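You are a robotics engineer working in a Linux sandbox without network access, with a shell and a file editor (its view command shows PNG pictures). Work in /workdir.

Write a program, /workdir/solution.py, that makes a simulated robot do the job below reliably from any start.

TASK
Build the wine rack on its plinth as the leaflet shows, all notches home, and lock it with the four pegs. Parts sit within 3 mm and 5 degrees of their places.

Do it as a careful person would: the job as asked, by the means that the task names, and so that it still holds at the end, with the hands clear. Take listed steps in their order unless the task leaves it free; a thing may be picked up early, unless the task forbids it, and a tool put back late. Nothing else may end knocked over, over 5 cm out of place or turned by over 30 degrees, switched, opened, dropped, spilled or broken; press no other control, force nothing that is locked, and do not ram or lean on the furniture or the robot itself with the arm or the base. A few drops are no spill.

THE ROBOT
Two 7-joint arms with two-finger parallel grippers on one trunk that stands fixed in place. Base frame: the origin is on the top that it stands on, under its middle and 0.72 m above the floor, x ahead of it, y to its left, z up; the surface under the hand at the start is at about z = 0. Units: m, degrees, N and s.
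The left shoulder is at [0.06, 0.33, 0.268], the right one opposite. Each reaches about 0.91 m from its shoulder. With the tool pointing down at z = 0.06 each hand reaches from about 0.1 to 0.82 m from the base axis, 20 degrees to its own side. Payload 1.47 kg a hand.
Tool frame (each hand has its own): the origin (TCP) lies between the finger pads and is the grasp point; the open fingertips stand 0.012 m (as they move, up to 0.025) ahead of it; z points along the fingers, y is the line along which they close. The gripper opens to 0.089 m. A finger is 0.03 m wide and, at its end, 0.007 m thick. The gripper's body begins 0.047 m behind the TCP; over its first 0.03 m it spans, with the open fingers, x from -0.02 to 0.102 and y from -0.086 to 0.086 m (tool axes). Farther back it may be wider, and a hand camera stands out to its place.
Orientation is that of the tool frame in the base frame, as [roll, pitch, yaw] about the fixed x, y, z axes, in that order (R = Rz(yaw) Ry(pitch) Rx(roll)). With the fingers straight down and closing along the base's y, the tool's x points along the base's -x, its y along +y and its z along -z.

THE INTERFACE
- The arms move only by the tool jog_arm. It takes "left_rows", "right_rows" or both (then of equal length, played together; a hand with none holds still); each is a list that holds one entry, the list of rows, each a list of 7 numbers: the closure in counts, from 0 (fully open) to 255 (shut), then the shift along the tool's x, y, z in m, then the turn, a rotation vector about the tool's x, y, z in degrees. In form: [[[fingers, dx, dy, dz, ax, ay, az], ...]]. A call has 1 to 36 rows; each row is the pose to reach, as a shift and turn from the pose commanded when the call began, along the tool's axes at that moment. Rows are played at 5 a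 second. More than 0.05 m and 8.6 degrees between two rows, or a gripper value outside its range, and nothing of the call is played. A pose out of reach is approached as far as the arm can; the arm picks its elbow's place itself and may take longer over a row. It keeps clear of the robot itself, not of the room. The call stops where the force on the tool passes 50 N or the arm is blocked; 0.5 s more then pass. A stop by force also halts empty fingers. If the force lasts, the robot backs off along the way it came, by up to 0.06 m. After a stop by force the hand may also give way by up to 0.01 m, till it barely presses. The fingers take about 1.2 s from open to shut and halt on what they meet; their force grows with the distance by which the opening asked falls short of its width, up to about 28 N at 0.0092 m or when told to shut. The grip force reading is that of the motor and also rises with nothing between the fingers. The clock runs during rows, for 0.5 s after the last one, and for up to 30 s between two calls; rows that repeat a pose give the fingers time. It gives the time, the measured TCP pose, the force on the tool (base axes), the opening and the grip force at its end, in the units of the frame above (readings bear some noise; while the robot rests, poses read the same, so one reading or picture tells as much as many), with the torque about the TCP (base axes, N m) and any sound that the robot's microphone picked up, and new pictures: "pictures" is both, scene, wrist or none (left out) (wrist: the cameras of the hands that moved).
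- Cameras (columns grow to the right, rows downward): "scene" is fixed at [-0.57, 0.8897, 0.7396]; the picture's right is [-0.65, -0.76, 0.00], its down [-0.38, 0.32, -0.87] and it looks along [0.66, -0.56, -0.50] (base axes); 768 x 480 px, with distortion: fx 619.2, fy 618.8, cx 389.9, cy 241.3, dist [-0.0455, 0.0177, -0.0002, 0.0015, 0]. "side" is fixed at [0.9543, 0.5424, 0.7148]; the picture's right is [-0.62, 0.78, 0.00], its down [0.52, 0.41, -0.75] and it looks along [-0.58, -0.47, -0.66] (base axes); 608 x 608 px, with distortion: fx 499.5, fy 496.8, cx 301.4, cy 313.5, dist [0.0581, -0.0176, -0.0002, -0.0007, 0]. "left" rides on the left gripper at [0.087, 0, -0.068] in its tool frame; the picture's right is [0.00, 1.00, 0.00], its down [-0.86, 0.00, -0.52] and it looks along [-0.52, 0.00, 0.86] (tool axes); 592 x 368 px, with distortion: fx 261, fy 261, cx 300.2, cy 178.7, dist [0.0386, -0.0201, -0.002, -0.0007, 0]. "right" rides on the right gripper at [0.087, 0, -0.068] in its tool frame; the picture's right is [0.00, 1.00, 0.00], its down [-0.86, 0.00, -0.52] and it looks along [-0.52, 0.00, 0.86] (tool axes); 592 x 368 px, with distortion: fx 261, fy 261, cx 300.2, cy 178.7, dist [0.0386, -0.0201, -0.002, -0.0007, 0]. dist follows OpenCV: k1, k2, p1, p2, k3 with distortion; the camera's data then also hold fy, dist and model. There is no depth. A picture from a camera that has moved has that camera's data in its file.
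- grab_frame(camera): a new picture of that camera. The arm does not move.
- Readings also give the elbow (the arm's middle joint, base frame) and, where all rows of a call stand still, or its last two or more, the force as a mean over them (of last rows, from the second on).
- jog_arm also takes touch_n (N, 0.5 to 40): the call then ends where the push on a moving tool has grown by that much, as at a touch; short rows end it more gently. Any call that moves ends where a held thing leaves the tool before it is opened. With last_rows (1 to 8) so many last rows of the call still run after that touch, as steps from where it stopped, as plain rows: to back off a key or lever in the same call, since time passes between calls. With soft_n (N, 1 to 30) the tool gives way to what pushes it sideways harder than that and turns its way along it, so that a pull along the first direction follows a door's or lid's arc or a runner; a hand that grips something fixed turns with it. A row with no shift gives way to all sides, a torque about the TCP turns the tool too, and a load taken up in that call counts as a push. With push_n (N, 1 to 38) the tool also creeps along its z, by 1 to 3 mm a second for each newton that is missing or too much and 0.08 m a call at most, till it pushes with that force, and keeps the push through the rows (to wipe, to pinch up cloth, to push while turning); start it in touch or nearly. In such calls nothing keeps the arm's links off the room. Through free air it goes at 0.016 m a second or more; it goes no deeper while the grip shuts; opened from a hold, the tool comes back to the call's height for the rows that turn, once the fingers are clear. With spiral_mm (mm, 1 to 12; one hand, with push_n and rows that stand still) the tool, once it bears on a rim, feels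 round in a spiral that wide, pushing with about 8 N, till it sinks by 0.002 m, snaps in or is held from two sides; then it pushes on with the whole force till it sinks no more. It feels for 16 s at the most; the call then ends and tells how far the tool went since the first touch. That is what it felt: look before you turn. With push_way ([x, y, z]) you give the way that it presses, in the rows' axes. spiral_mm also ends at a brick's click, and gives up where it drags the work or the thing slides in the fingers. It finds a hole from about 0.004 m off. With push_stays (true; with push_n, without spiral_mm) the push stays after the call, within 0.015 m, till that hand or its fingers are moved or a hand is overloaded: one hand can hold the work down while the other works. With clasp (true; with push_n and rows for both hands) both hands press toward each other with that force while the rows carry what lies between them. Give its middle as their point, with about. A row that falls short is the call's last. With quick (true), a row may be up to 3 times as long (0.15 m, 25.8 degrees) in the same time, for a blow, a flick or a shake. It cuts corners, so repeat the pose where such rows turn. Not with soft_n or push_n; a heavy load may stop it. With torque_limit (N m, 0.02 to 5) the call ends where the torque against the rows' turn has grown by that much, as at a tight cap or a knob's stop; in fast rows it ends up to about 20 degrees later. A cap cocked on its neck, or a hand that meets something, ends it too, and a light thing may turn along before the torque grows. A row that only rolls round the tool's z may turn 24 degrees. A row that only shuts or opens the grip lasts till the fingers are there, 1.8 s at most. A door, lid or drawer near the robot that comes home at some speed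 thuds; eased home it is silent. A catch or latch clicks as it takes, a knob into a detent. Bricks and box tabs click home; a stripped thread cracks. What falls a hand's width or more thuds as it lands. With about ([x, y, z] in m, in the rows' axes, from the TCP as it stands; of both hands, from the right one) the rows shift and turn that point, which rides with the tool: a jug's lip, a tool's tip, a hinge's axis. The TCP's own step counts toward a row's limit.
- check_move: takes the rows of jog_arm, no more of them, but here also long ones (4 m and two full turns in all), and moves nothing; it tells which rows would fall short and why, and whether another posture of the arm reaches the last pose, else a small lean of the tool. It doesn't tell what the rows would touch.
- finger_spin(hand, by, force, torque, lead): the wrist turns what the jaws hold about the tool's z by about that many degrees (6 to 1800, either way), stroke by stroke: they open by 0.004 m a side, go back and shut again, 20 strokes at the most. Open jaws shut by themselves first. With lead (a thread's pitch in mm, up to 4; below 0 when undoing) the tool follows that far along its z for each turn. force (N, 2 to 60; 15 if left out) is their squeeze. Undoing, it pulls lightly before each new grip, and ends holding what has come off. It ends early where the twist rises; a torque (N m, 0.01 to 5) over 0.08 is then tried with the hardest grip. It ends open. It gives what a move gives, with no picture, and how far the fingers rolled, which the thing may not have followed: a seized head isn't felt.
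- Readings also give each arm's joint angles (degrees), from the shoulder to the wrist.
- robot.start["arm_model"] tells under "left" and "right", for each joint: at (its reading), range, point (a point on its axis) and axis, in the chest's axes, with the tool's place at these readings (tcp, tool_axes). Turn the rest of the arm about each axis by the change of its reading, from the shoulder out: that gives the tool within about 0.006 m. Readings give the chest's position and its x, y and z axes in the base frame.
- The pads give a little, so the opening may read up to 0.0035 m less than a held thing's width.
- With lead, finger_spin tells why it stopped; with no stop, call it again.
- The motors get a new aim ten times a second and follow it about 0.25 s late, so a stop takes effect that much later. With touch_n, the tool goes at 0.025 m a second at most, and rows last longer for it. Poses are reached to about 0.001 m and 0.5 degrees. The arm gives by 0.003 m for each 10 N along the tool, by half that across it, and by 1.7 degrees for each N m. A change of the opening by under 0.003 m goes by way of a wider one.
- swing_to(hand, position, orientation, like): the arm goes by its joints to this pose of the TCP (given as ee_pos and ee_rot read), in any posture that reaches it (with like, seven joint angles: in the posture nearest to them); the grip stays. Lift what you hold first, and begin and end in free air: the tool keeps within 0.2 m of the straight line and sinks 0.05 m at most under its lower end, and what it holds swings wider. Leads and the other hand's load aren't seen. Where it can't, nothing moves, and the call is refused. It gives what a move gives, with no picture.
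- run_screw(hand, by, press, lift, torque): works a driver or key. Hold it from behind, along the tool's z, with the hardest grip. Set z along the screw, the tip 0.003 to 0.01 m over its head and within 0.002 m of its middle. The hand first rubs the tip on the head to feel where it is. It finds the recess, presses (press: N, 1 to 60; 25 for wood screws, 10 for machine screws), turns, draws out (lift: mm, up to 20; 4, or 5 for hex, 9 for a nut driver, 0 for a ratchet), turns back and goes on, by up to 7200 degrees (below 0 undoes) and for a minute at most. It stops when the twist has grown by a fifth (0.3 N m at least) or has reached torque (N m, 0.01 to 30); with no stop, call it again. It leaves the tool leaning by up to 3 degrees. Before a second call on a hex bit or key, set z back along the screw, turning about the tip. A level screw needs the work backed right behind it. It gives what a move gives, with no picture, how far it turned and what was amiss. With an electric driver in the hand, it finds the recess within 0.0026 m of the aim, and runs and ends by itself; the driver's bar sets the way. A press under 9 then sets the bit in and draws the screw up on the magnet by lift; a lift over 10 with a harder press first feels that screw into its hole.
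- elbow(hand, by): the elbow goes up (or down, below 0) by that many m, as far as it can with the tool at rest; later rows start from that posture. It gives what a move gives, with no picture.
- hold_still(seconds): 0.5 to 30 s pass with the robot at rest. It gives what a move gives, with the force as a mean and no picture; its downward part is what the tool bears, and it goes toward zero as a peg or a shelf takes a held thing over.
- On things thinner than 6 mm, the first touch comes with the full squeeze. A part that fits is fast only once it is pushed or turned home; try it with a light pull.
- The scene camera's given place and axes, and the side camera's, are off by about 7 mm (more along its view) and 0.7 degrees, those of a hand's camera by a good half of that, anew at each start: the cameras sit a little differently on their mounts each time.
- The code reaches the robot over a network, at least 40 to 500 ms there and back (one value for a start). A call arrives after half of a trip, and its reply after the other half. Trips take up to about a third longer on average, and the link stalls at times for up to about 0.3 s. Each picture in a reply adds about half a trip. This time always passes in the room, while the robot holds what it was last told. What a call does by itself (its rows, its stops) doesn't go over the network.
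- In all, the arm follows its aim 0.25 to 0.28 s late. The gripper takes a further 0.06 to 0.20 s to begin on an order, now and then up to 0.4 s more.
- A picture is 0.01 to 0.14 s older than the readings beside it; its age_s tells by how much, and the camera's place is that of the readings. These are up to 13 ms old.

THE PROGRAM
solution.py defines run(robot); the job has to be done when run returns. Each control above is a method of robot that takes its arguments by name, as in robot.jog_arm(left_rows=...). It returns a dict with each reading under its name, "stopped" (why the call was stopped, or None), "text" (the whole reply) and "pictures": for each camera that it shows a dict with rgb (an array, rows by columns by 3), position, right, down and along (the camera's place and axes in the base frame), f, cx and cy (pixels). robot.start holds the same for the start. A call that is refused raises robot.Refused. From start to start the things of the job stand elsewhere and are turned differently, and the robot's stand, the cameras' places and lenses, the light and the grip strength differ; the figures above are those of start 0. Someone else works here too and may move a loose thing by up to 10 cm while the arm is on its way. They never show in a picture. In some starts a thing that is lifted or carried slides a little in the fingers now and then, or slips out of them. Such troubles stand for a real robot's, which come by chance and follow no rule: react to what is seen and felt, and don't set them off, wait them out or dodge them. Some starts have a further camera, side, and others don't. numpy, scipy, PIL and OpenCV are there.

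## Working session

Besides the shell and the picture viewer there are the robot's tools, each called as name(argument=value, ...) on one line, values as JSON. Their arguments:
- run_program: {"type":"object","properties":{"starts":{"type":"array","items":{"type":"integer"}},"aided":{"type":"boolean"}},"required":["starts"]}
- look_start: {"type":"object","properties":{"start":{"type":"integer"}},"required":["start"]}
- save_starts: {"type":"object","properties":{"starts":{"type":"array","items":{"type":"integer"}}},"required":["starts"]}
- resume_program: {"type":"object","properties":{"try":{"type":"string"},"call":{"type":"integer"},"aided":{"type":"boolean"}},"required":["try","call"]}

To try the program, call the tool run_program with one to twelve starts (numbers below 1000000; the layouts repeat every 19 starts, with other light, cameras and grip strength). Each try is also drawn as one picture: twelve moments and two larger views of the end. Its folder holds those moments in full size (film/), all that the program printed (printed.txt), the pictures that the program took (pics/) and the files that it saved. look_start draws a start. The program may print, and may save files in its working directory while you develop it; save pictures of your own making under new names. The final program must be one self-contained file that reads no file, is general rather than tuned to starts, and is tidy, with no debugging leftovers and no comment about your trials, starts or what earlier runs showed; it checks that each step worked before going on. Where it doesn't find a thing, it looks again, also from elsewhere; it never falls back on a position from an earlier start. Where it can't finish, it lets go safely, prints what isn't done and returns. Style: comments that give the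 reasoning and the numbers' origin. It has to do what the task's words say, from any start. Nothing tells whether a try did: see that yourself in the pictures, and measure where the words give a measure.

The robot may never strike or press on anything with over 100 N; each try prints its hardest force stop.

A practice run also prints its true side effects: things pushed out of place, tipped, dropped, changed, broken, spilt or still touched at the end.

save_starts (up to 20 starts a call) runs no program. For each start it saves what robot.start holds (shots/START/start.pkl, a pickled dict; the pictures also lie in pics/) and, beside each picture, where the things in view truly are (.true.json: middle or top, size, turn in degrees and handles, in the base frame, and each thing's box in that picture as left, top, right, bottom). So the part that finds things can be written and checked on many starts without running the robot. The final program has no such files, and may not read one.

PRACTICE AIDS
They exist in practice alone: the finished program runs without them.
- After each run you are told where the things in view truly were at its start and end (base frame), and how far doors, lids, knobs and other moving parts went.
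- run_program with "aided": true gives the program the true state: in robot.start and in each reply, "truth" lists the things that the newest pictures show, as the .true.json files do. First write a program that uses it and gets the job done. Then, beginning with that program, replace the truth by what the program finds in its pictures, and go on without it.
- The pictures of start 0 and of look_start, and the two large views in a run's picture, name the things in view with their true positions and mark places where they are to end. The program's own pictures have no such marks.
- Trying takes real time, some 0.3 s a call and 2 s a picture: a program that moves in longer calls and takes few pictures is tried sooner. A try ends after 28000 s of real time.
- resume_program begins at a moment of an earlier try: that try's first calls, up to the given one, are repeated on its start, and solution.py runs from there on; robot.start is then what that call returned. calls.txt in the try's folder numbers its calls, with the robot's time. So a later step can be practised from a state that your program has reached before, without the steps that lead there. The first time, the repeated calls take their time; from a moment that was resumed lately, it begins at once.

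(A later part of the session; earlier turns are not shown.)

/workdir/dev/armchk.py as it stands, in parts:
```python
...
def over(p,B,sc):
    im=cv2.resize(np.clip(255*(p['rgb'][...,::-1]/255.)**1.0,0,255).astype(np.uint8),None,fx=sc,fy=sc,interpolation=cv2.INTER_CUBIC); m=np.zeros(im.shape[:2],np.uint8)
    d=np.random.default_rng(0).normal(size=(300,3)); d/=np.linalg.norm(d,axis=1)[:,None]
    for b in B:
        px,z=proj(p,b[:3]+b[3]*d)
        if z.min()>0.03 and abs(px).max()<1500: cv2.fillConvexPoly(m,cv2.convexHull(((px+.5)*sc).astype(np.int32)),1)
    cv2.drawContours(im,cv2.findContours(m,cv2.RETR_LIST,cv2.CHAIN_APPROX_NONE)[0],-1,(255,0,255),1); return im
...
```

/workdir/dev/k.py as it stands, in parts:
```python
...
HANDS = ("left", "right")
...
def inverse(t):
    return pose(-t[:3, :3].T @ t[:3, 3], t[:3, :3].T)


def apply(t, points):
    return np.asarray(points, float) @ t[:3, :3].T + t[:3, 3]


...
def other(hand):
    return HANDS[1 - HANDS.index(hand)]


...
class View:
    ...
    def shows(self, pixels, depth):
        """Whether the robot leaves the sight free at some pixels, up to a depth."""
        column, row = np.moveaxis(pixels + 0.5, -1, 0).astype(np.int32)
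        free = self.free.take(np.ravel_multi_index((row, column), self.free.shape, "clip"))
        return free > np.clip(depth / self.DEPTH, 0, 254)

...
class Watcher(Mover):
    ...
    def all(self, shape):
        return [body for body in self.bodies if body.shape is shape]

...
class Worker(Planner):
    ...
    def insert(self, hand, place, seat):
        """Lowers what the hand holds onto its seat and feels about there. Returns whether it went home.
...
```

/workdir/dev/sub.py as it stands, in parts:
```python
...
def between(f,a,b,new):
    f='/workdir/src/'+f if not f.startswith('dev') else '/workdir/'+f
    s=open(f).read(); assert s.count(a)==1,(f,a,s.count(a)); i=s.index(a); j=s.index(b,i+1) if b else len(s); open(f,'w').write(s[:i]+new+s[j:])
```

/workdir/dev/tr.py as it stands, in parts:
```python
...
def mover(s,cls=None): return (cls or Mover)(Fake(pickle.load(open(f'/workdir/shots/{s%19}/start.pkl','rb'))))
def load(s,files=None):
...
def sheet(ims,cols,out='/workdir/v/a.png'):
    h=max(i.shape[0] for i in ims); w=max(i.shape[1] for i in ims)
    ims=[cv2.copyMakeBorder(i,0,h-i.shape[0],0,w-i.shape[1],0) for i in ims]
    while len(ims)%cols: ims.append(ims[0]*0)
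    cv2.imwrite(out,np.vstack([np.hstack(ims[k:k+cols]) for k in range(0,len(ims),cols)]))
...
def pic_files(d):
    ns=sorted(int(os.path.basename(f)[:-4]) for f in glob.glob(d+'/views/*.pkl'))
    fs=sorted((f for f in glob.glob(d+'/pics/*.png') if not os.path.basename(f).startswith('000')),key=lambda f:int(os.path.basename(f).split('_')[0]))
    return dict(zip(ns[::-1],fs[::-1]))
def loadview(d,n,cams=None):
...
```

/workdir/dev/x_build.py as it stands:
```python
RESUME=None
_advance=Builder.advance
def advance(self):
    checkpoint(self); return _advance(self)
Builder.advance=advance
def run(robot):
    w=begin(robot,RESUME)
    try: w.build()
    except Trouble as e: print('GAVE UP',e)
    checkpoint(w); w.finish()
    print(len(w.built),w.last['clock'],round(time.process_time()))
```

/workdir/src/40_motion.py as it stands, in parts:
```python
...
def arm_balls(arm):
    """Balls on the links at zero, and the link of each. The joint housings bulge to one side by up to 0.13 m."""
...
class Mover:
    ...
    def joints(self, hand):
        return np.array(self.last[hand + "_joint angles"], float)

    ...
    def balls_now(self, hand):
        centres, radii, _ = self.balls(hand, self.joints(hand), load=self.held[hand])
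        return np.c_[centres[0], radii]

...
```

View /workdir/v/a.png

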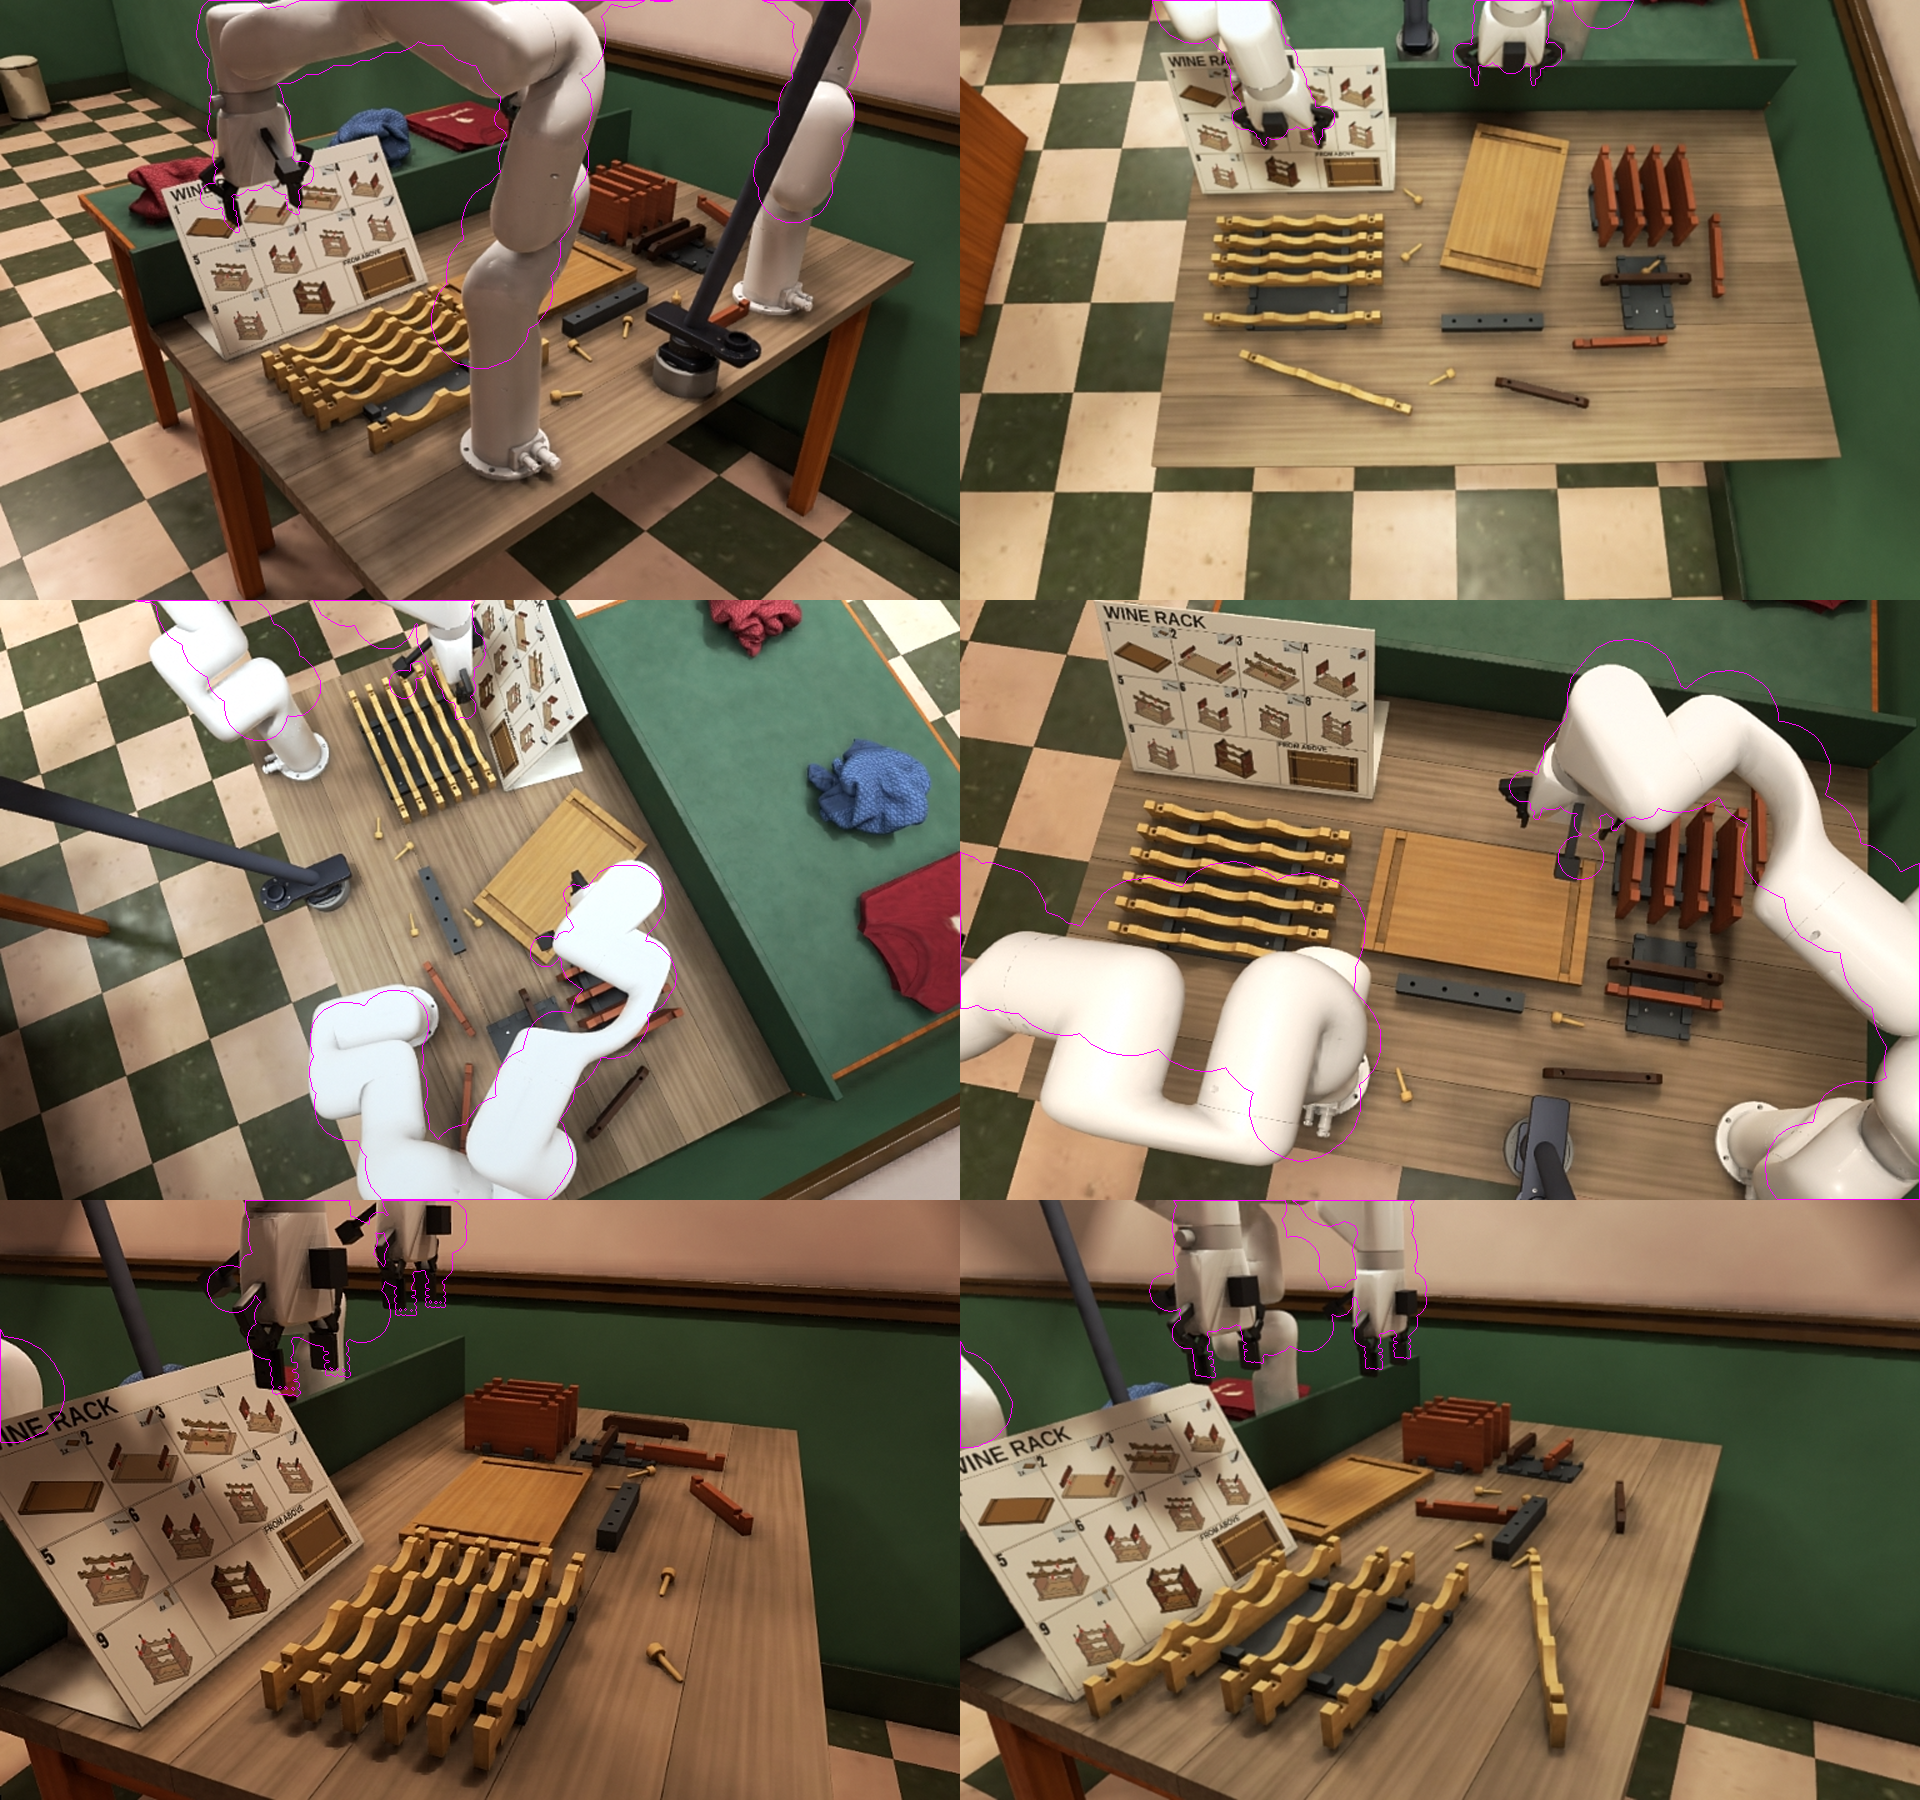

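```bash
cd /workdir && python3 - <<'E'
import sys; sys.path.insert(0,'/workdir/dev')
from armchk import *
ims=[]
for s in range(19):
    m=mover(s); print(s,m.joints('left'),m.joints('right'),list(m.last['pictures']))
print(m.arms['left'].axes,m.arms['right'].axes)
for s,c in ((0,'scene'),(2,'scene'),(5,'scene'),(0,'side'),(3,'scene'),(4,'scene')):
    m=mover(s)
    b,l=m.arm_balls['left']; b=b.copy(); b[:,1]=2*m.arms['left'].shoulder[1]-b[:,1]; m.arm_balls['left']=(b,l)
    B=np.vstack([m.balls_now(h) for h in HANDS])
    ims.append(over(m.last['pictures'][c],B,1.25)[:600])
sheet(ims,2)
E
```

```text
0 [-26.3 -14.5   6.  121.9   1.6  72.5 159.1] [  38.1   -6.7    3.8  110.4    0.4   76.3 -138.3] ['scene', 'right', 'left', 'side']
1 [  57.5  -30.2  -21.5  126.1  -10.7   82.5 -139.9] [  52.4  -22.4  -29.3  132.2  -11.6   68.  -150.7] ['scene', 'right', 'left', 'side']
2 [  72.8  -30.1  -45.9  132.   -22.4   71.3 -141.4] [  79.7  -50.9  -59.6  129.1  -42.2   84.6 -142.6] ['scene', 'right', 'left', 'side']
3 [-50.5 -22.3  11.  118.    4.2  84.  139.3] [  31.4   12.    11.2   97.1   -2.4   71.2 -136.9] ['scene', 'right', 'left', 'side']
4 [-51.2 -10.3  39.4 122.4   7.1  65.8 164.7] [  63.4  -34.9  -52.9  131.7  -28.4   73.2 -155. ] ['scene', 'right', 'left', 'side']
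5 [-86.8 -15.1  -1.8 122.   -0.5  73.1  91.6] [  45.8    5.9    4.3   90.5   -0.4   83.7 -129.9] ['scene', 'right', 'left', 'side']
6 [  51.1  -13.3  -23.7  121.    -5.6   71.3 -150.2] [  76.6  -37.8  -44.3  124.2  -25.4   85.3 -138.7] ['scene', 'right', 'left', 'side']
7 [  39.9  -12.7   -1.4  113.9   -0.3   78.8 -141.4] [  77.2  -38.3  -46.6  128.6  -27.2   81.  -137.8] ['scene', 'right', 'left', 'side']
8 [  49.   -14.8  -22.8  123.8   -6.    70.  -151. ] [  93.   -33.7  -68.3  122.9  -32.5   73.8 -141.3] ['scene', 'right', 'left', 'side']
9 [  40.   -10.4  -12.8  120.7   -2.4   69.4 -151.7] [  62.4  -27.2  -24.9  126.3  -11.3   78.9 -137.8] ['scene', 'right', 'left', 'side']
10 [  88.7  -23.5  -61.6  119.9  -21.5   72.9 -144.2] [ 103.7  -36.5  -84.4  105.2  -36.8   81.1 -152.7] ['scene', 'right', 'left', 'side']
11 [  38.2  -18.1  -15.5  128.8   -5.1   68.7 -154.8] [  61.6  -31.1  -24.6  126.5  -12.5   82.4 -138.1] ['scene', 'right', 'left', 'side']
12 [  50.7  -18.7  -13.2  116.4   -4.2   81.9 -141.2] [  66.2  -22.   -39.9  129.8  -15.    68.1 -145.9] ['scene', 'right', 'left', 'side']
13 [-68.1 -15.3  -3.  119.8  -0.8  75.5 109.1] [  30.6   10.7   11.4   85.3   -2.1   84.1 -138. ] ['scene', 'right', 'left', 'side']
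14 [  15.7    1.1   13.5   99.3   -0.3   79.6 -150.8] [  79.2  -33.3  -49.6  130.   -25.7   74.6 -138.1] ['scene', 'right', 'left', 'side']
15 [  38.   -19.8  -15.9  128.4   -5.6   70.8 -155.1] [  81.2  -28.8  -51.6  129.3  -23.5   71.1 -138.7] ['scene', 'right', 'left', 'side']
16 [  55.1  -16.8  -16.   114.9   -4.6   81.3 -139.6] [  64.7  -28.9  -39.1  130.5  -18.5   73.6 -145.3] ['scene', 'right', 'left', 'side']
17 [  39.4  -13.8  -13.9  123.    -3.5   70.4 -153. ] [  76.3  -38.9  -45.   127.   -26.6   83.5 -138.3] ['scene', 'right', 'left', 'side']
18 [  44.     5.     5.7  101.    -0.5   74.  -130.1] [-64.  -24.3  28.1 124.7  11.5  77.3 139.4] ['scene', 'right', 'left', 'side']
[[ 0.  0. -1.]
 [-0.  1.  0.]
 [ 0.  0. -1.]
 [-0.  1.  0.]
 [-0. -0. -1.]
 [-0.  1. -0.]
 [ 0. -0. -1.]] [[ 0.  0.  1.]
 [ 0.  1.  0.]
 [ 0. -0.  1.]
 [ 0.  1. -0.]
 [ 0.  0.  1.]
 [ 0.  1. -0.]
 [ 0.  0.  1.]]
```

View /workdir/v/a.png

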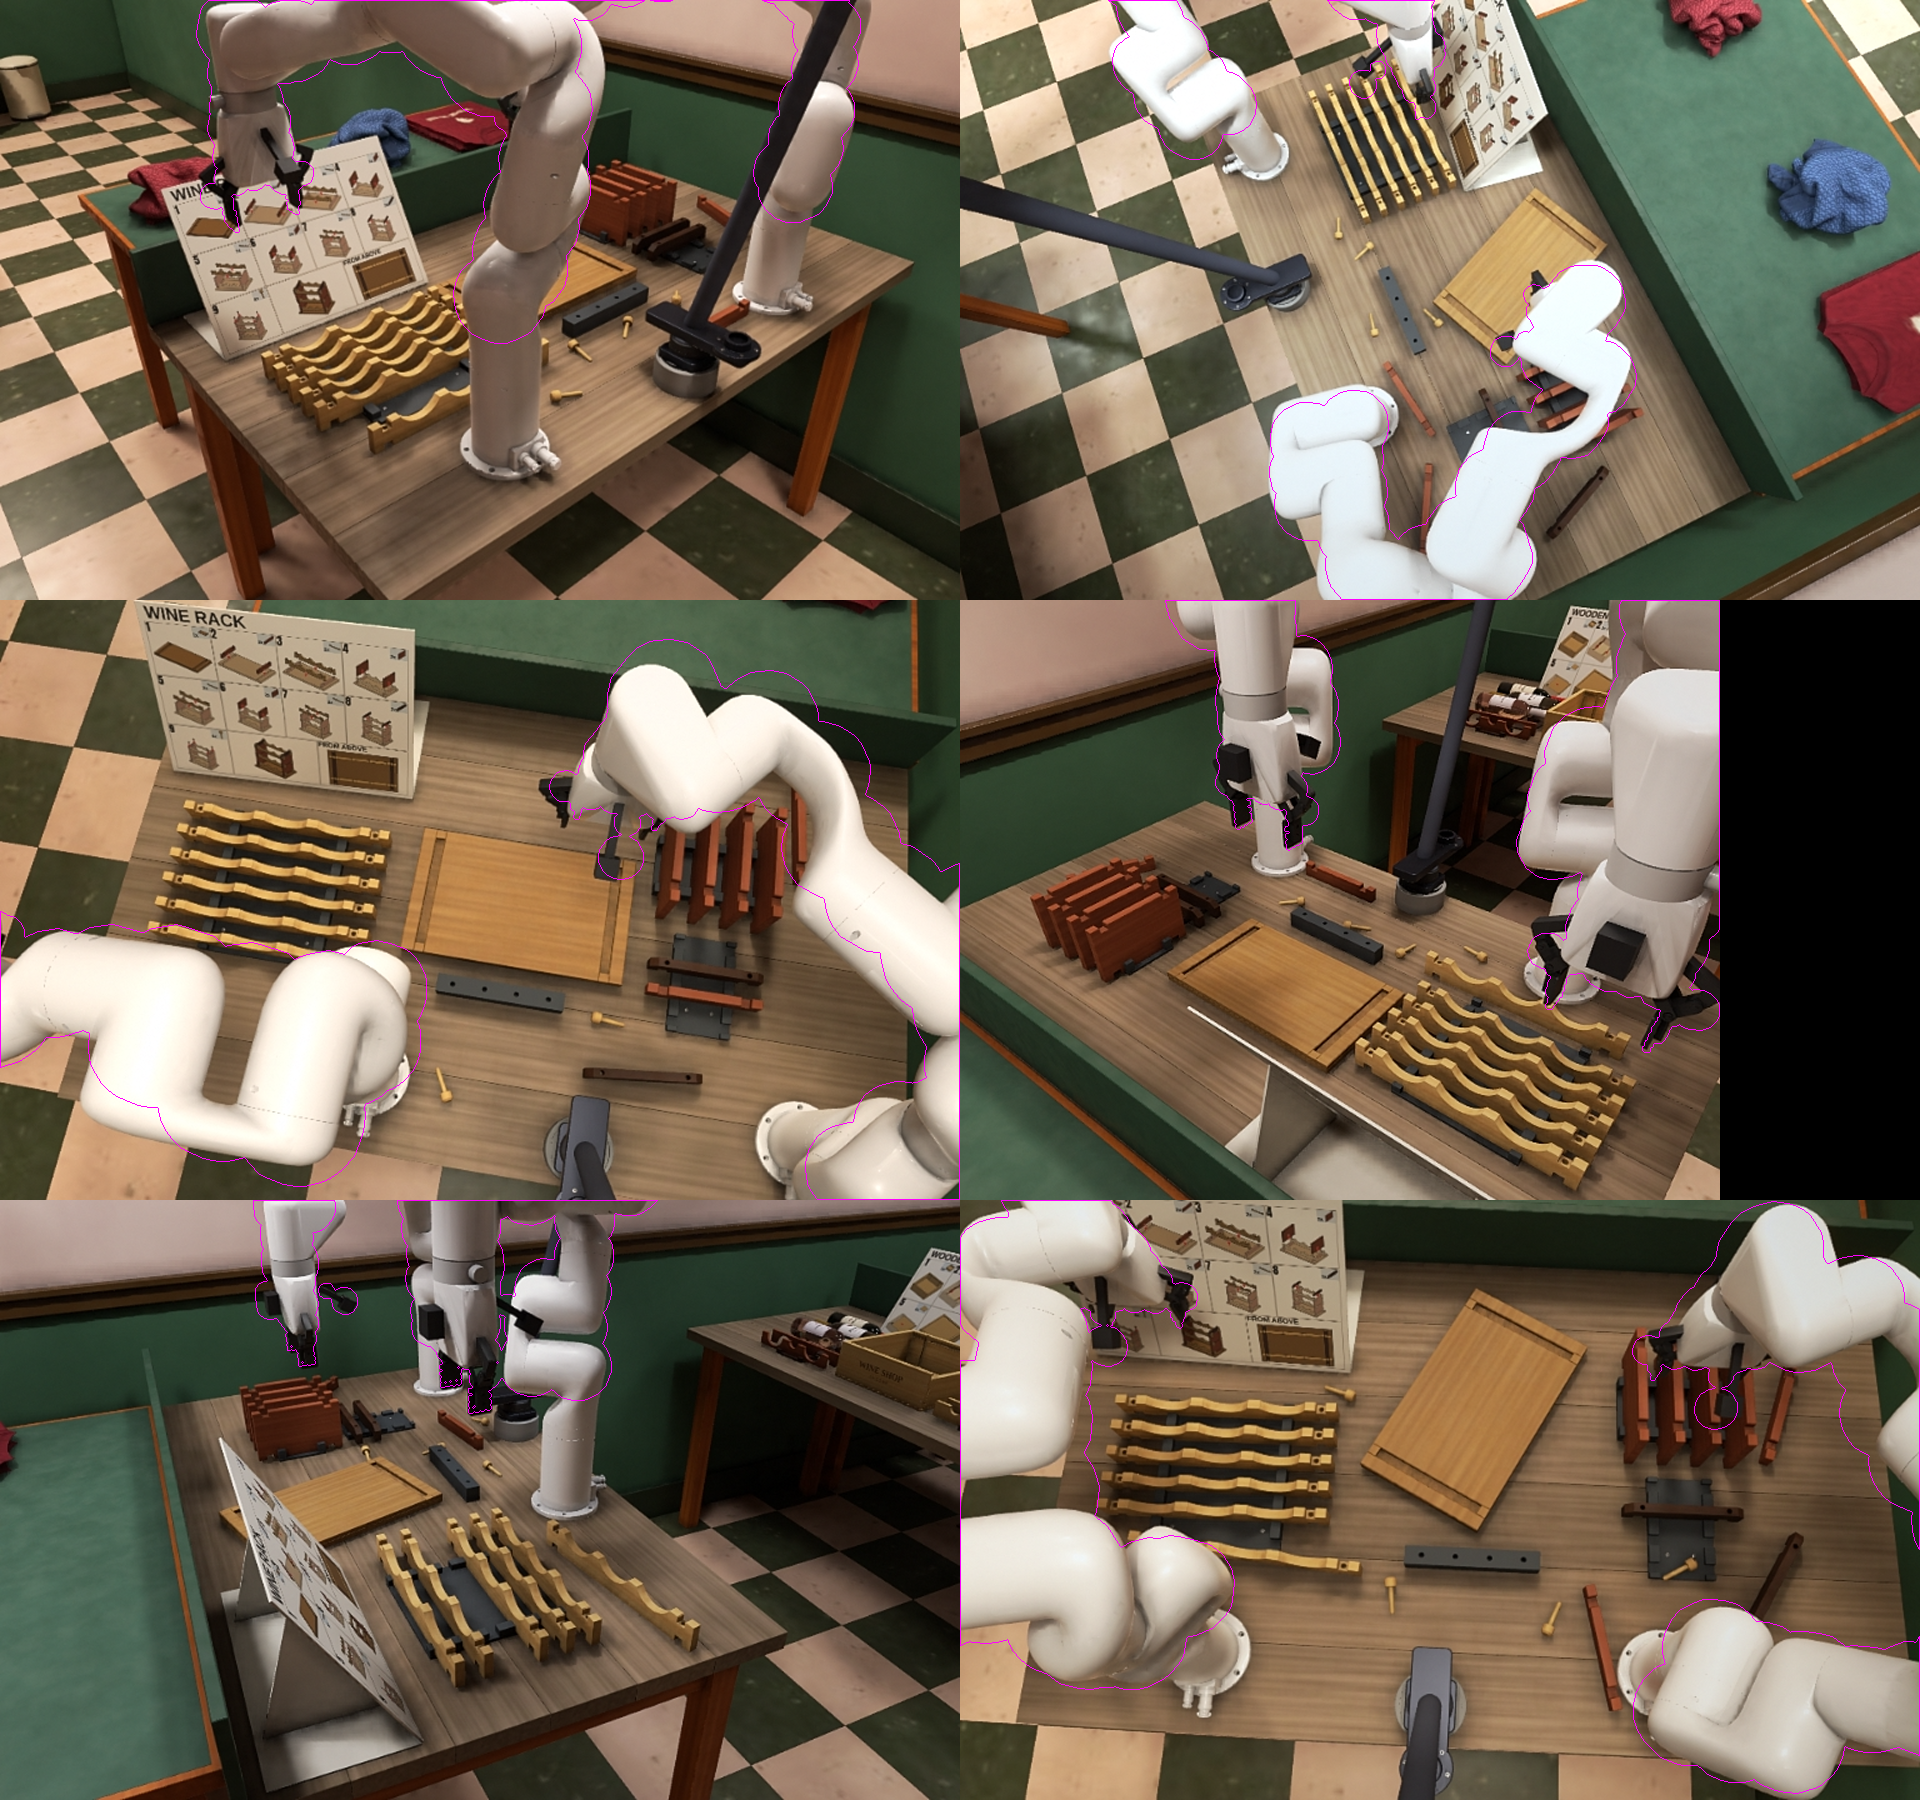

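```bash
cd /workdir && python3 - <<'E'
import sys; sys.path.insert(0,'dev')
from sub import *
between('40_motion.py','def arm_balls(arm):','def column_balls','''def arm_balls(arm):
    """Balls on the links at zero, and the link of each. The joint housings bulge to one side by up to 0.13 m.

    The rows are for the right arm. The left one is its mirror image, as the way of its first axis shows."""
    shoulder, elbow, wrist = arm.points[[1, 3, 5]]
    rows = [(0, shoulder, 0, (-0.005, 0.07), 0, 0.056), (1, shoulder, 0, (0, 0.072), 0.065, 0.053),
            (1, shoulder, 0, (0, 0.072), 0.13, 0.053), (1, shoulder, 0, (0,), 0.185, 0.050),
            (2, shoulder, 0.015, (0,), 0.24, 0.050), (2, elbow, 0, (0.01, -0.04, -0.08), 0, 0.052),
            (3, elbow, -0.045, (0, -0.07), 0.045, 0.052), (3, elbow, -0.0775, (0, -0.04), 0.095, 0.052),
            (4, wrist, 0, (0,), -0.18, 0.046), (4, wrist, 0, (-0.01,), -0.125, 0.046),
            (4, wrist, 0, (-0.045,), -0.065, 0.047), (4, wrist, 0, (0, -0.055), 0, 0.047),
            (5, wrist, -0.04, (0,), 0, 0.046), (5, wrist, -0.076, (0,), -0.01, 0.05),
            (5, wrist, -0.076, (0,), 0.04, 0.045), (5, wrist, -0.076, (0,), 0.085, 0.05)]
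    side = arm.axes[0, 2]
    balls = np.array([(link, *(origin + (x, side * y, z)), r) for link, origin, x, ys, z, r in rows for y in ys])
    return balls[:, 1:], balls[:, 0].astype(int)


''')
E
dev/build.sh dev/x_common.py dev/x_build.py; cat > dev/armchk2.py <<'E'
import sys; sys.path.insert(0,'/workdir/dev')
from armchk import *
cands={'left':[],'right':[]}
for s in (33,37,40,42,43,57,58):
    d='runs/022_start%d'%s; m=mover(s)
    for n in sorted(pic_files(d)):
        x=pickle.load(open(f'{d}/views/{n:03d}.pkl','rb')); m.last=x['last']; o=other(x['hand'])
        B=m.balls_now(o); l=m.arm_balls[o][1]; A=B[:len(l)]
        loc=apply(inverse(x['given']),A[:,:3]); px=loc[:,:2]/np.maximum(loc[:,2:],1e-3)*x['focal']+x['centre']
        ok=(loc[:,2]>0.1)&(px>20).all(1)&(px<(570,350)).all(1)
        cands[o].append(((ok&(l>=2)).sum(),s,n))
ims=[]
for o in HANDS:
    c=sorted(cands[o],reverse=True); print(o,c[:8])
    for _,s,n in c[:4]:
        d='runs/022_start%d'%s; m=mover(s); v=loadview(d,n); m.last=v.last
        P=v.pose; p=dict(rgb=v.rgb,right=P[:3,0],down=P[:3,1],along=P[:3,2],position=P[:3,3],f=v.focal[0],cx=v.centre[0],cy=v.centre[1],dist=v.dist)
        ims.append(over(p,m.balls_now(o),1.5))
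sheet(ims,2)
E
python3 dev/armchk2.py
```

```text
left [(np.int64(14), 57, 583), (np.int64(11), 33, 582), (np.int64(10), 57, 516), (np.int64(9), 33, 475), (np.int64(8), 43, 790), (np.int64(8), 42, 628), (np.int64(8), 37, 558), (np.int64(6), 37, 528)]
right [(np.int64(16), 40, 561), (np.int64(14), 43, 791), (np.int64(14), 43, 650), (np.int64(11), 42, 719), (np.int64(10), 40, 592), (np.int64(8), 57, 481), (np.int64(8), 37, 587), (np.int64(7), 57, 582)]
```

View /workdir/v/a.png

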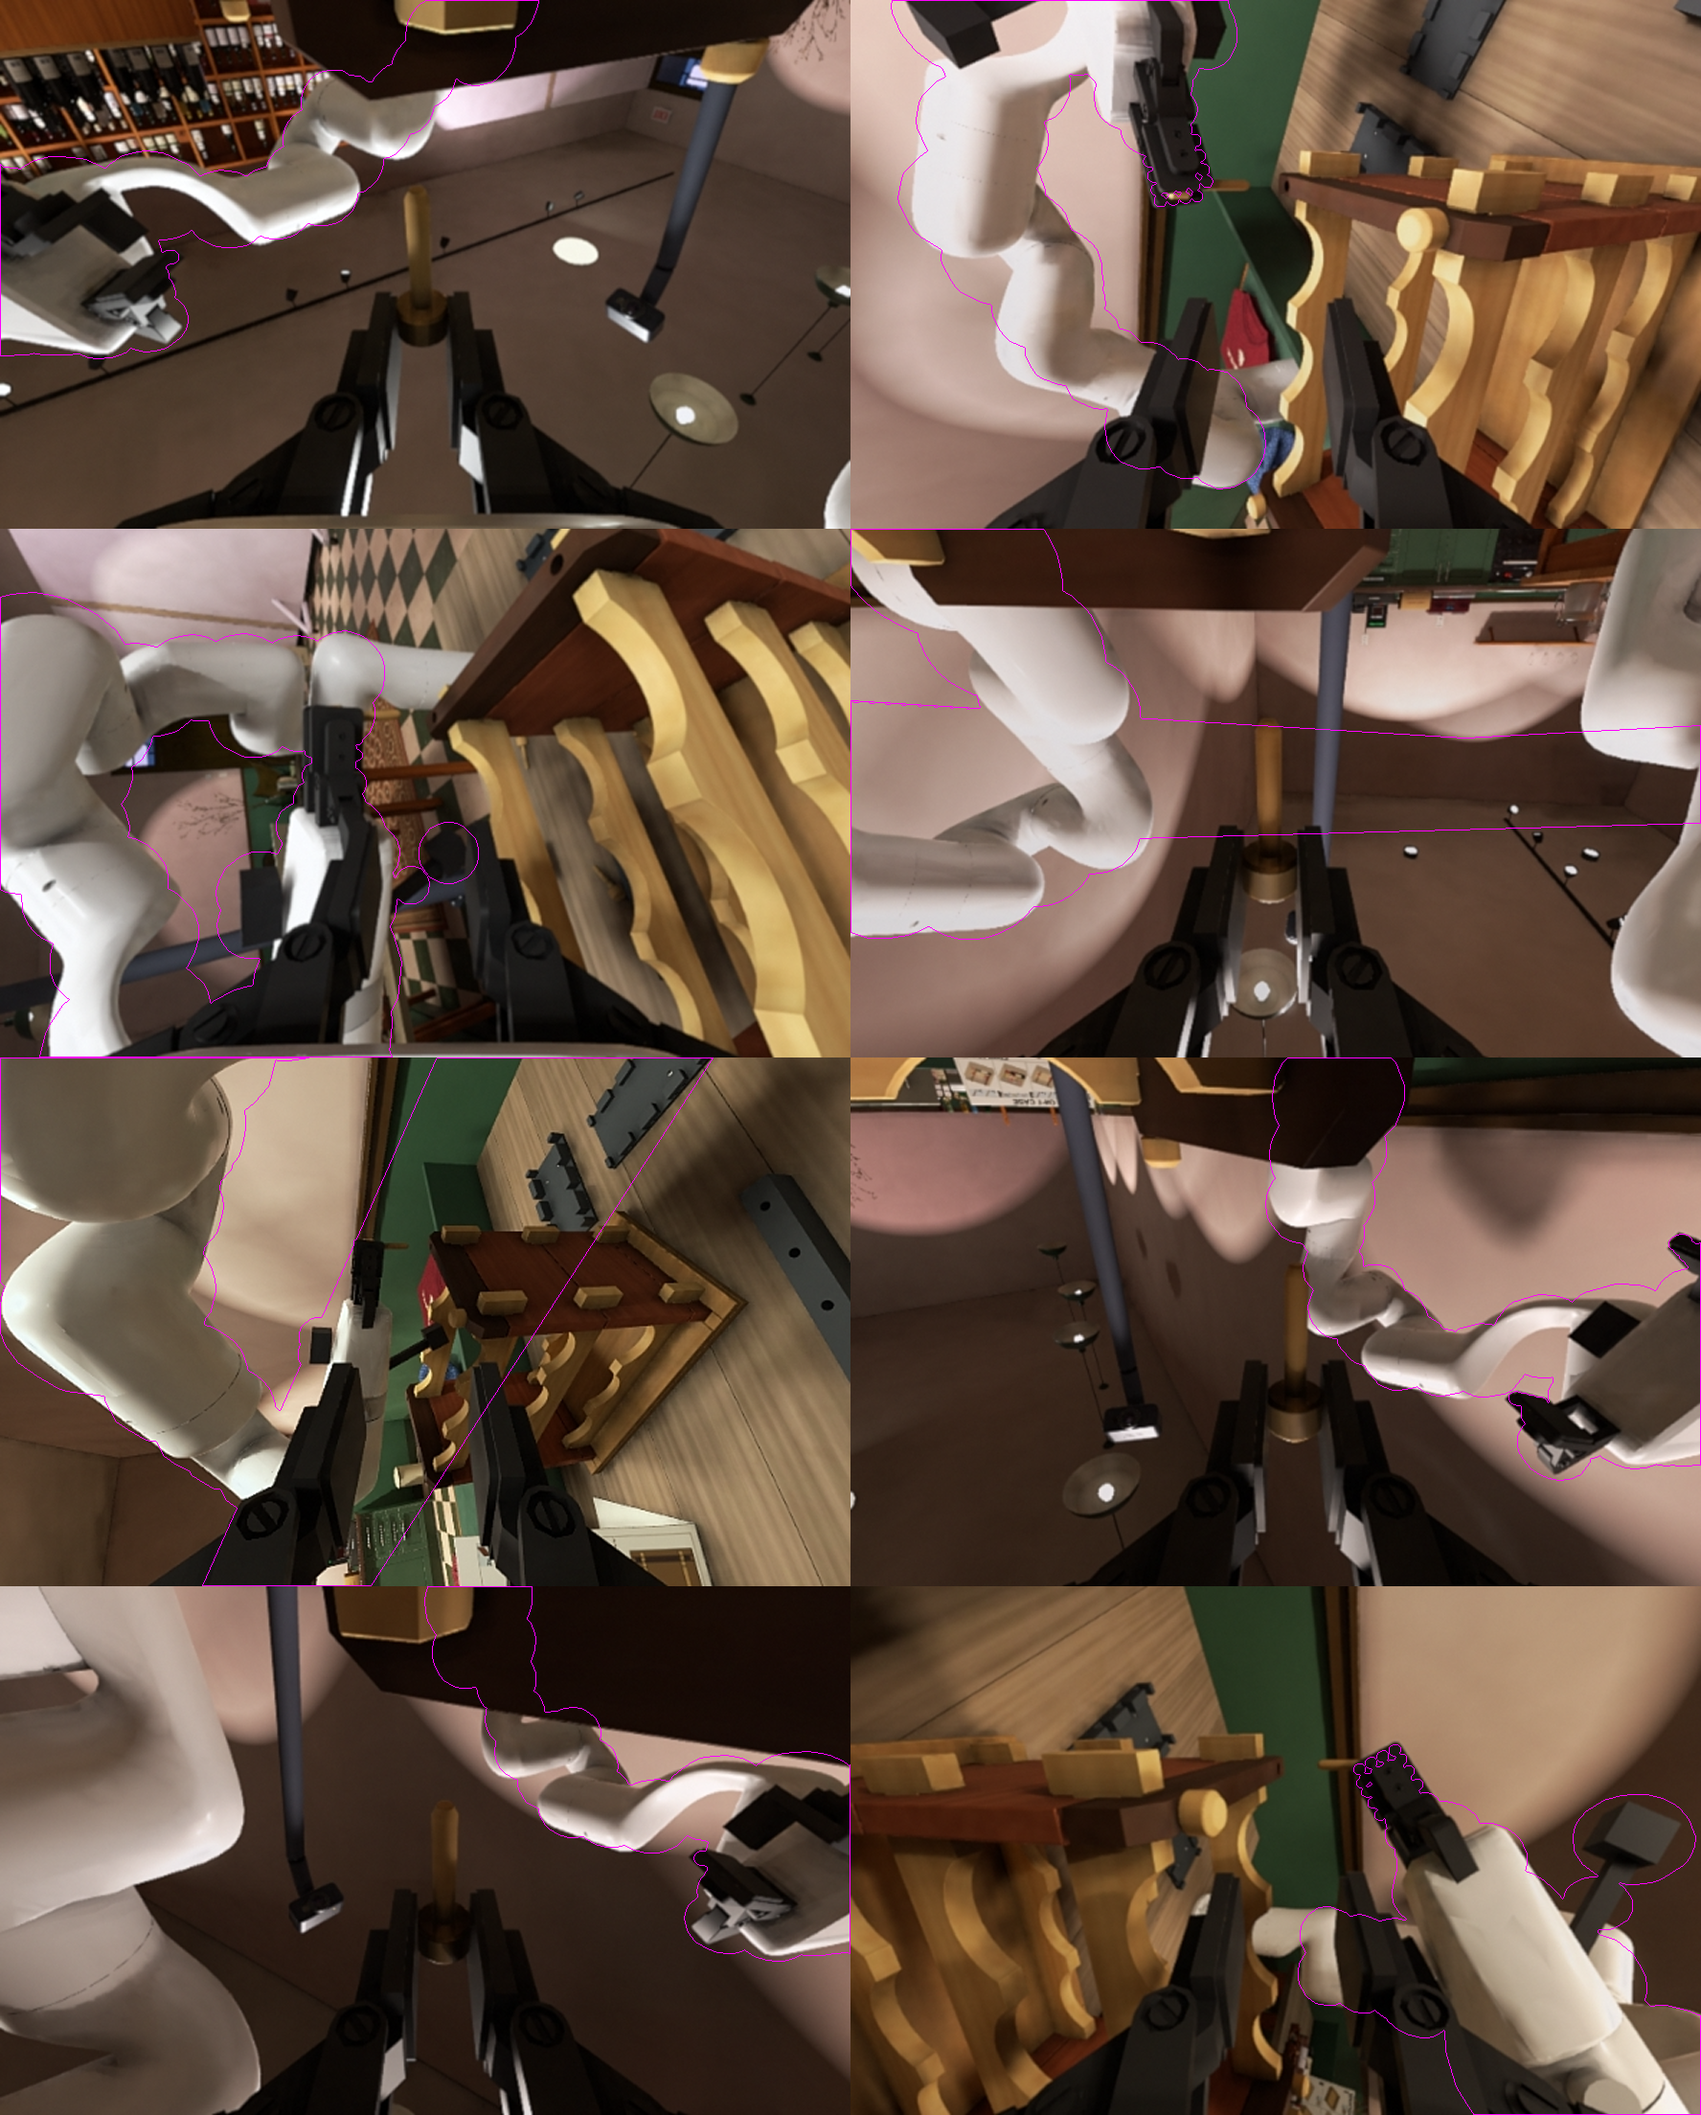

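```bash
cd /workdir; cat dev/log.sh; grep -n "take\|set down\|down \|TROUBLE" runs/022_start35/log.txt | cut -c1-220 | head -30; grep -l "set down" runs/0{18,2}*/log.txt | wc -l; grep -h "set down.*peg" runs/0{18,19,2}*/log.txt | cut -c1-120
```

```text
#!/bin/bash
# log.sh run [from-call] : log without the survey
awk -v n=${2:-0} '{c=$2; sub("#","",c)} /found/ && !on {next} /checkpoint/ {on=1} c+0>=n || /TROUBLE/' /workdir/runs/$1/log.txt | cut -c1-${3:-200}
26: 120.2 #69 take left peg at (0.666, 0.056, 0.027) 2.101 (1.6 -8.8 26.8 | -175.31 40.86 -68.19) 0.034 (669.4 56.9 39.4 | -17.18 -2.16 -91.32)
29: 147.8 #78   down None (-0.2 0.3 -0.6 | 0.02 0.11 0.23) [-0.6 -0.1 -1.1]
34: 153.6 #81 set down left peg (243.6 150.3 20.7 | -82.25 -14.52 -31.95)
35: 163.1 #85   down (0.5 0.8 -0.9 | -0.13 0.10 -0.01) [-0.3 -0.2 -0.7] [0.04 0.01 0.  ] None
37:       TROUBLE the peg at (0.237, 0.139, 0.007) is not where it was put
104: 292.4 #157 take left peg at (0.696, 0.278, 0.007) 24.945 (-6.7 -24.7 7.8 | -68.88 50.95 14.15) 0.027 (706.3 269.7 8.3 | -85.80 -0.73 -130.25)
107: 323.5 #167   down None (-0.4 -0.9 0.1 | -0.05 0.18 0.04) [-0.7  0.5  1.2]
112: 330.1 #170 set down left peg (243.6 150.3 10.9 | -82.49 2.39 60.31)
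113: 342.9 #176   down (0.5 2.3 -1.0 | -0.18 -0.01 0.00) [ 0.1 -0.2  0.1] [0.03 0.02 0.01] None
116: 346.6 #179 take left peg at (0.849, 0.038, 0.007) 23.849 (-5.9 -25.7 10.2 | 146.50 48.25 -132.94) 0.027 (837.8 43.7 9.0 | -83.34 -0.18 63.97)
119: 367.3 #188   down None (0.7 0.1 -1.2 | -0.22 0.03 0.08) [-0.3  0.   0.3]
124: 372.4 #191 set down left peg (283.6 190.2 10.9 | -82.50 1.33 -179.82)
125: 384.4 #196   down (0.9 1.8 0.1 | 0.02 -0.24 -0.09) [0.  0.  0.6] [ 0.03 -0.02  0.02] None
128: 387.3 #199 take left runner at (0.710, 0.491, 0.020) 1.500 (0.0 0.0 35.1 | 180.00 0.00 180.00) 0.030 (709.5 491.4 5.3 | -1.49 -3.47 -171.31)
131: 409.7 #207   down None (-0.2 0.1 1.2 | 0.28 -0.13 0.16) [-0.8 -0.1  0.4]
136: 415.8 #210 set down left runner (323.8 630.2 2.0 | 0.00 0.00 0.00)
137: 428.2 #215   down (0.9 -0.3 -1.8 | -0.10 -0.07 -0.40) [-0.2 -1.4  0.1] [ 0.   -0.01  0.01] None
140: 431.2 #218 take left runner at (0.324, 0.630, 0.015) 1.500 (0.0 0.0 35.1 | 180.00 0.00 0.00) 0.030 (324.0 630.3 -0.3 | 0.03 0.10 -0.48)
143: 453.4 #227   down None (0.2 -0.4 -0.5 | -0.17 0.03 0.04) [ 0.2 -1.  -0.7]
159: 483.1 #248 take left runner at (0.760, 0.445, 0.019) 2.200 (16.0 0.0 35.1 | 180.00 0.00 180.00) 0.030 (759.3 445.1 3.7 | -0.37 -2.45 175.87)
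162: 503.5 #255   down None (-0.7 -0.2 0.7 | 0.11 0.13 0.01) [ 0.4 -0.7  0.6]
180: 528.0 #273 take right rail at (0.507, -0.240, 0.028) 1.579 (0.0 0.0 30.1 | 180.00 0.00 0.00) 0.030 (507.1 -239.9 5.7 | -0.14 0.01 89.97)
183: 557.2 #284   down None (-0.8 -0.4 -0.0 | -0.08 -0.10 -0.34) [-0.1 -0.4 -0.5]
201: 581.1 #299 take right rail at (0.549, -0.240, 0.028) 2.409 (44.5 0.0 36.1 | 180.00 0.00 0.00) 0.030 (548.9 -239.9 5.7 | 0.13 0.04 89.97)
204: 606.5 #307   down None (0.7 0.8 -0.3 | -0.07 0.02 -0.06) [ 0.2 -0.8  0.3]
222: 644.1 #330 take left side panel at (0.431, 0.543, 0.059) 0.909 (0.0 0.0 98.1 | 180.00 0.00 180.00) 0.030 (430.9 543.2 6.4 | -0.14 0.07 179.88)
225: 668.3 #340   down None (0.5 0.2 0.7 | -0.16 0.31 -0.16) [-0.8  0.3 -0.7]
243: 696.9 #357 take left side panel at (0.431, 0.387, 0.059) 0.909 (0.0 0.0 98.1 | 180.00 0.00 180.00) 0.030 (430.9 387.6 6.1 | -0.34 0.16 179.98)
246: 713.9 #363   down None (-2.4 1.1 -0.9 | -0.09 0.03 -0.28) [-1.2  0.8 -0.1]
264: 750.4 #383 take right rail at (0.591, -0.240, 0.028) 1.579 (0.0 0.0 30.1 | 180.00 0.00 0.00) 0.030 (590.9 -240.0 5.6 | 0.10 0.04 89.96)
31
 138.0 #66 set down left peg (283.5 550.4 10.9 | -82.50 -0.60 -0.08)
 126.7 #63 set down left peg (244.5 68.9 10.9 | -82.50 -0.01 -30.00)
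 162.9 #81 set down left peg (284.5 28.9 22.1 | -82.50 -1.42 -60.19)
 148.5 #65 set down right peg (135.4 70.0 10.9 | -82.50 -0.04 -90.00)
 891.0 #525 set down right peg (564.0 -76.4 10.9 | -82.50 0.31 -89.96)
 136.0 #64 set down left peg (244.3 149.4 20.9 | -82.23 -14.98 -32.02)
 168.1 #80 set down left peg (284.3 189.4 10.9 | -82.50 0.57 30.08)
 203.9 #97 set down left peg (244.3 229.4 10.9 | -82.50 -0.24 -30.03)
 148.3 #65 set down left peg (175.8 -10.7 10.9 | -82.34 11.82 1.58)
 125.3 #61 set down right peg (333.9 119.6 10.9 | -82.50 0.03 30.00)
 168.5 #81 set down right peg (294.0 79.6 10.9 | -82.27 13.87 -28.14)
1240.0 #662 set down left peg (373.9 119.6 10.9 | -82.45 6.84 -59.10)
1036.7 #511 set down left peg (563.6 -10.1 10.9 | -82.47 4.80 -89.37)
1055.8 #642 set down left peg (97.0 109.8 10.9 | -82.44 7.28 -89.04)
1064.4 #643 set down left peg (97.1 -90.2 10.9 | -82.44 7.28 60.96)
 132.1 #74 set down left peg (383.3 390.1 19.3 | -81.13 32.21 4.76)
 176.8 #99 set down left peg (343.3 630.1 10.9 | -82.33 12.12 91.62)
 932.7 #589 set down left peg (383.3 390.1 10.9 | -82.44 -7.18 -30.95)
 149.1 #78 set down left peg (244.7 70.0 10.9 | -82.26 14.24 -28.09)
 146.8 #78 set down left peg (284.8 29.3 10.9 | -82.50 -0.07 149.99)
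 186.4 #99 set down left peg (244.9 69.3 10.9 | -82.31 -12.76 -31.71)
 961.1 #577 set down left peg (564.2 -10.4 10.9 | -82.44 7.14 -89.06)
 171.5 #82 set down left peg (563.6 -10.0 15.3 | -81.96 21.06 -87.09)
 221.2 #105 set down left peg (483.6 -10.0 10.9 | -82.45 6.80 30.90)
 144.7 #76 set down left peg (243.6 70.3 10.9 | -82.50 -0.01 -30.00)
 182.5 #95 set down left peg (283.6 30.3 22.6 | -82.50 -0.98 -60.13)
 161.8 #82 set down left peg (135.2 69.8 10.9 | -82.50 -0.07 -90.01)
 947.2 #555 set down right peg (523.8 -90.0 10.9 | -82.50 0.32 90.04)
 153.6 #81 set down left peg (243.6 150.3 20.7 | -82.25 -14.52 -31.95)
 330.1 #170 set down left peg (243.6 150.3 10.9 | -82.49 2.39 60.31)
 372.4 #191 set down left peg (283.6 190.2 10.9 | -82.50 1.33 -179.82)
 146.1 #80 set down right peg (333.9 199.9 11.2 | -82.46 6.00 0.79)
 185.9 #100 set down right peg (373.9 279.9 15.3 | -81.73 24.89 93.50)
1039.6 #612 set down left peg (373.9 119.9 10.9 | -82.45 6.86 -59.09)
 168.3 #85 set down left peg (255.9 10.4 10.9 | -82.45 -6.79 -0.90)
1271.6 #736 set down left peg (95.6 -90.4 12.7 | -80.43 38.30 35.97)
1016.7 #622 set down left peg (564.1 -10.2 10.9 | -82.47 4.99 -89.34)
 159.0 #88 set down left peg (284.1 550.0 10.9 | -82.50 -0.45 -0.06)
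```

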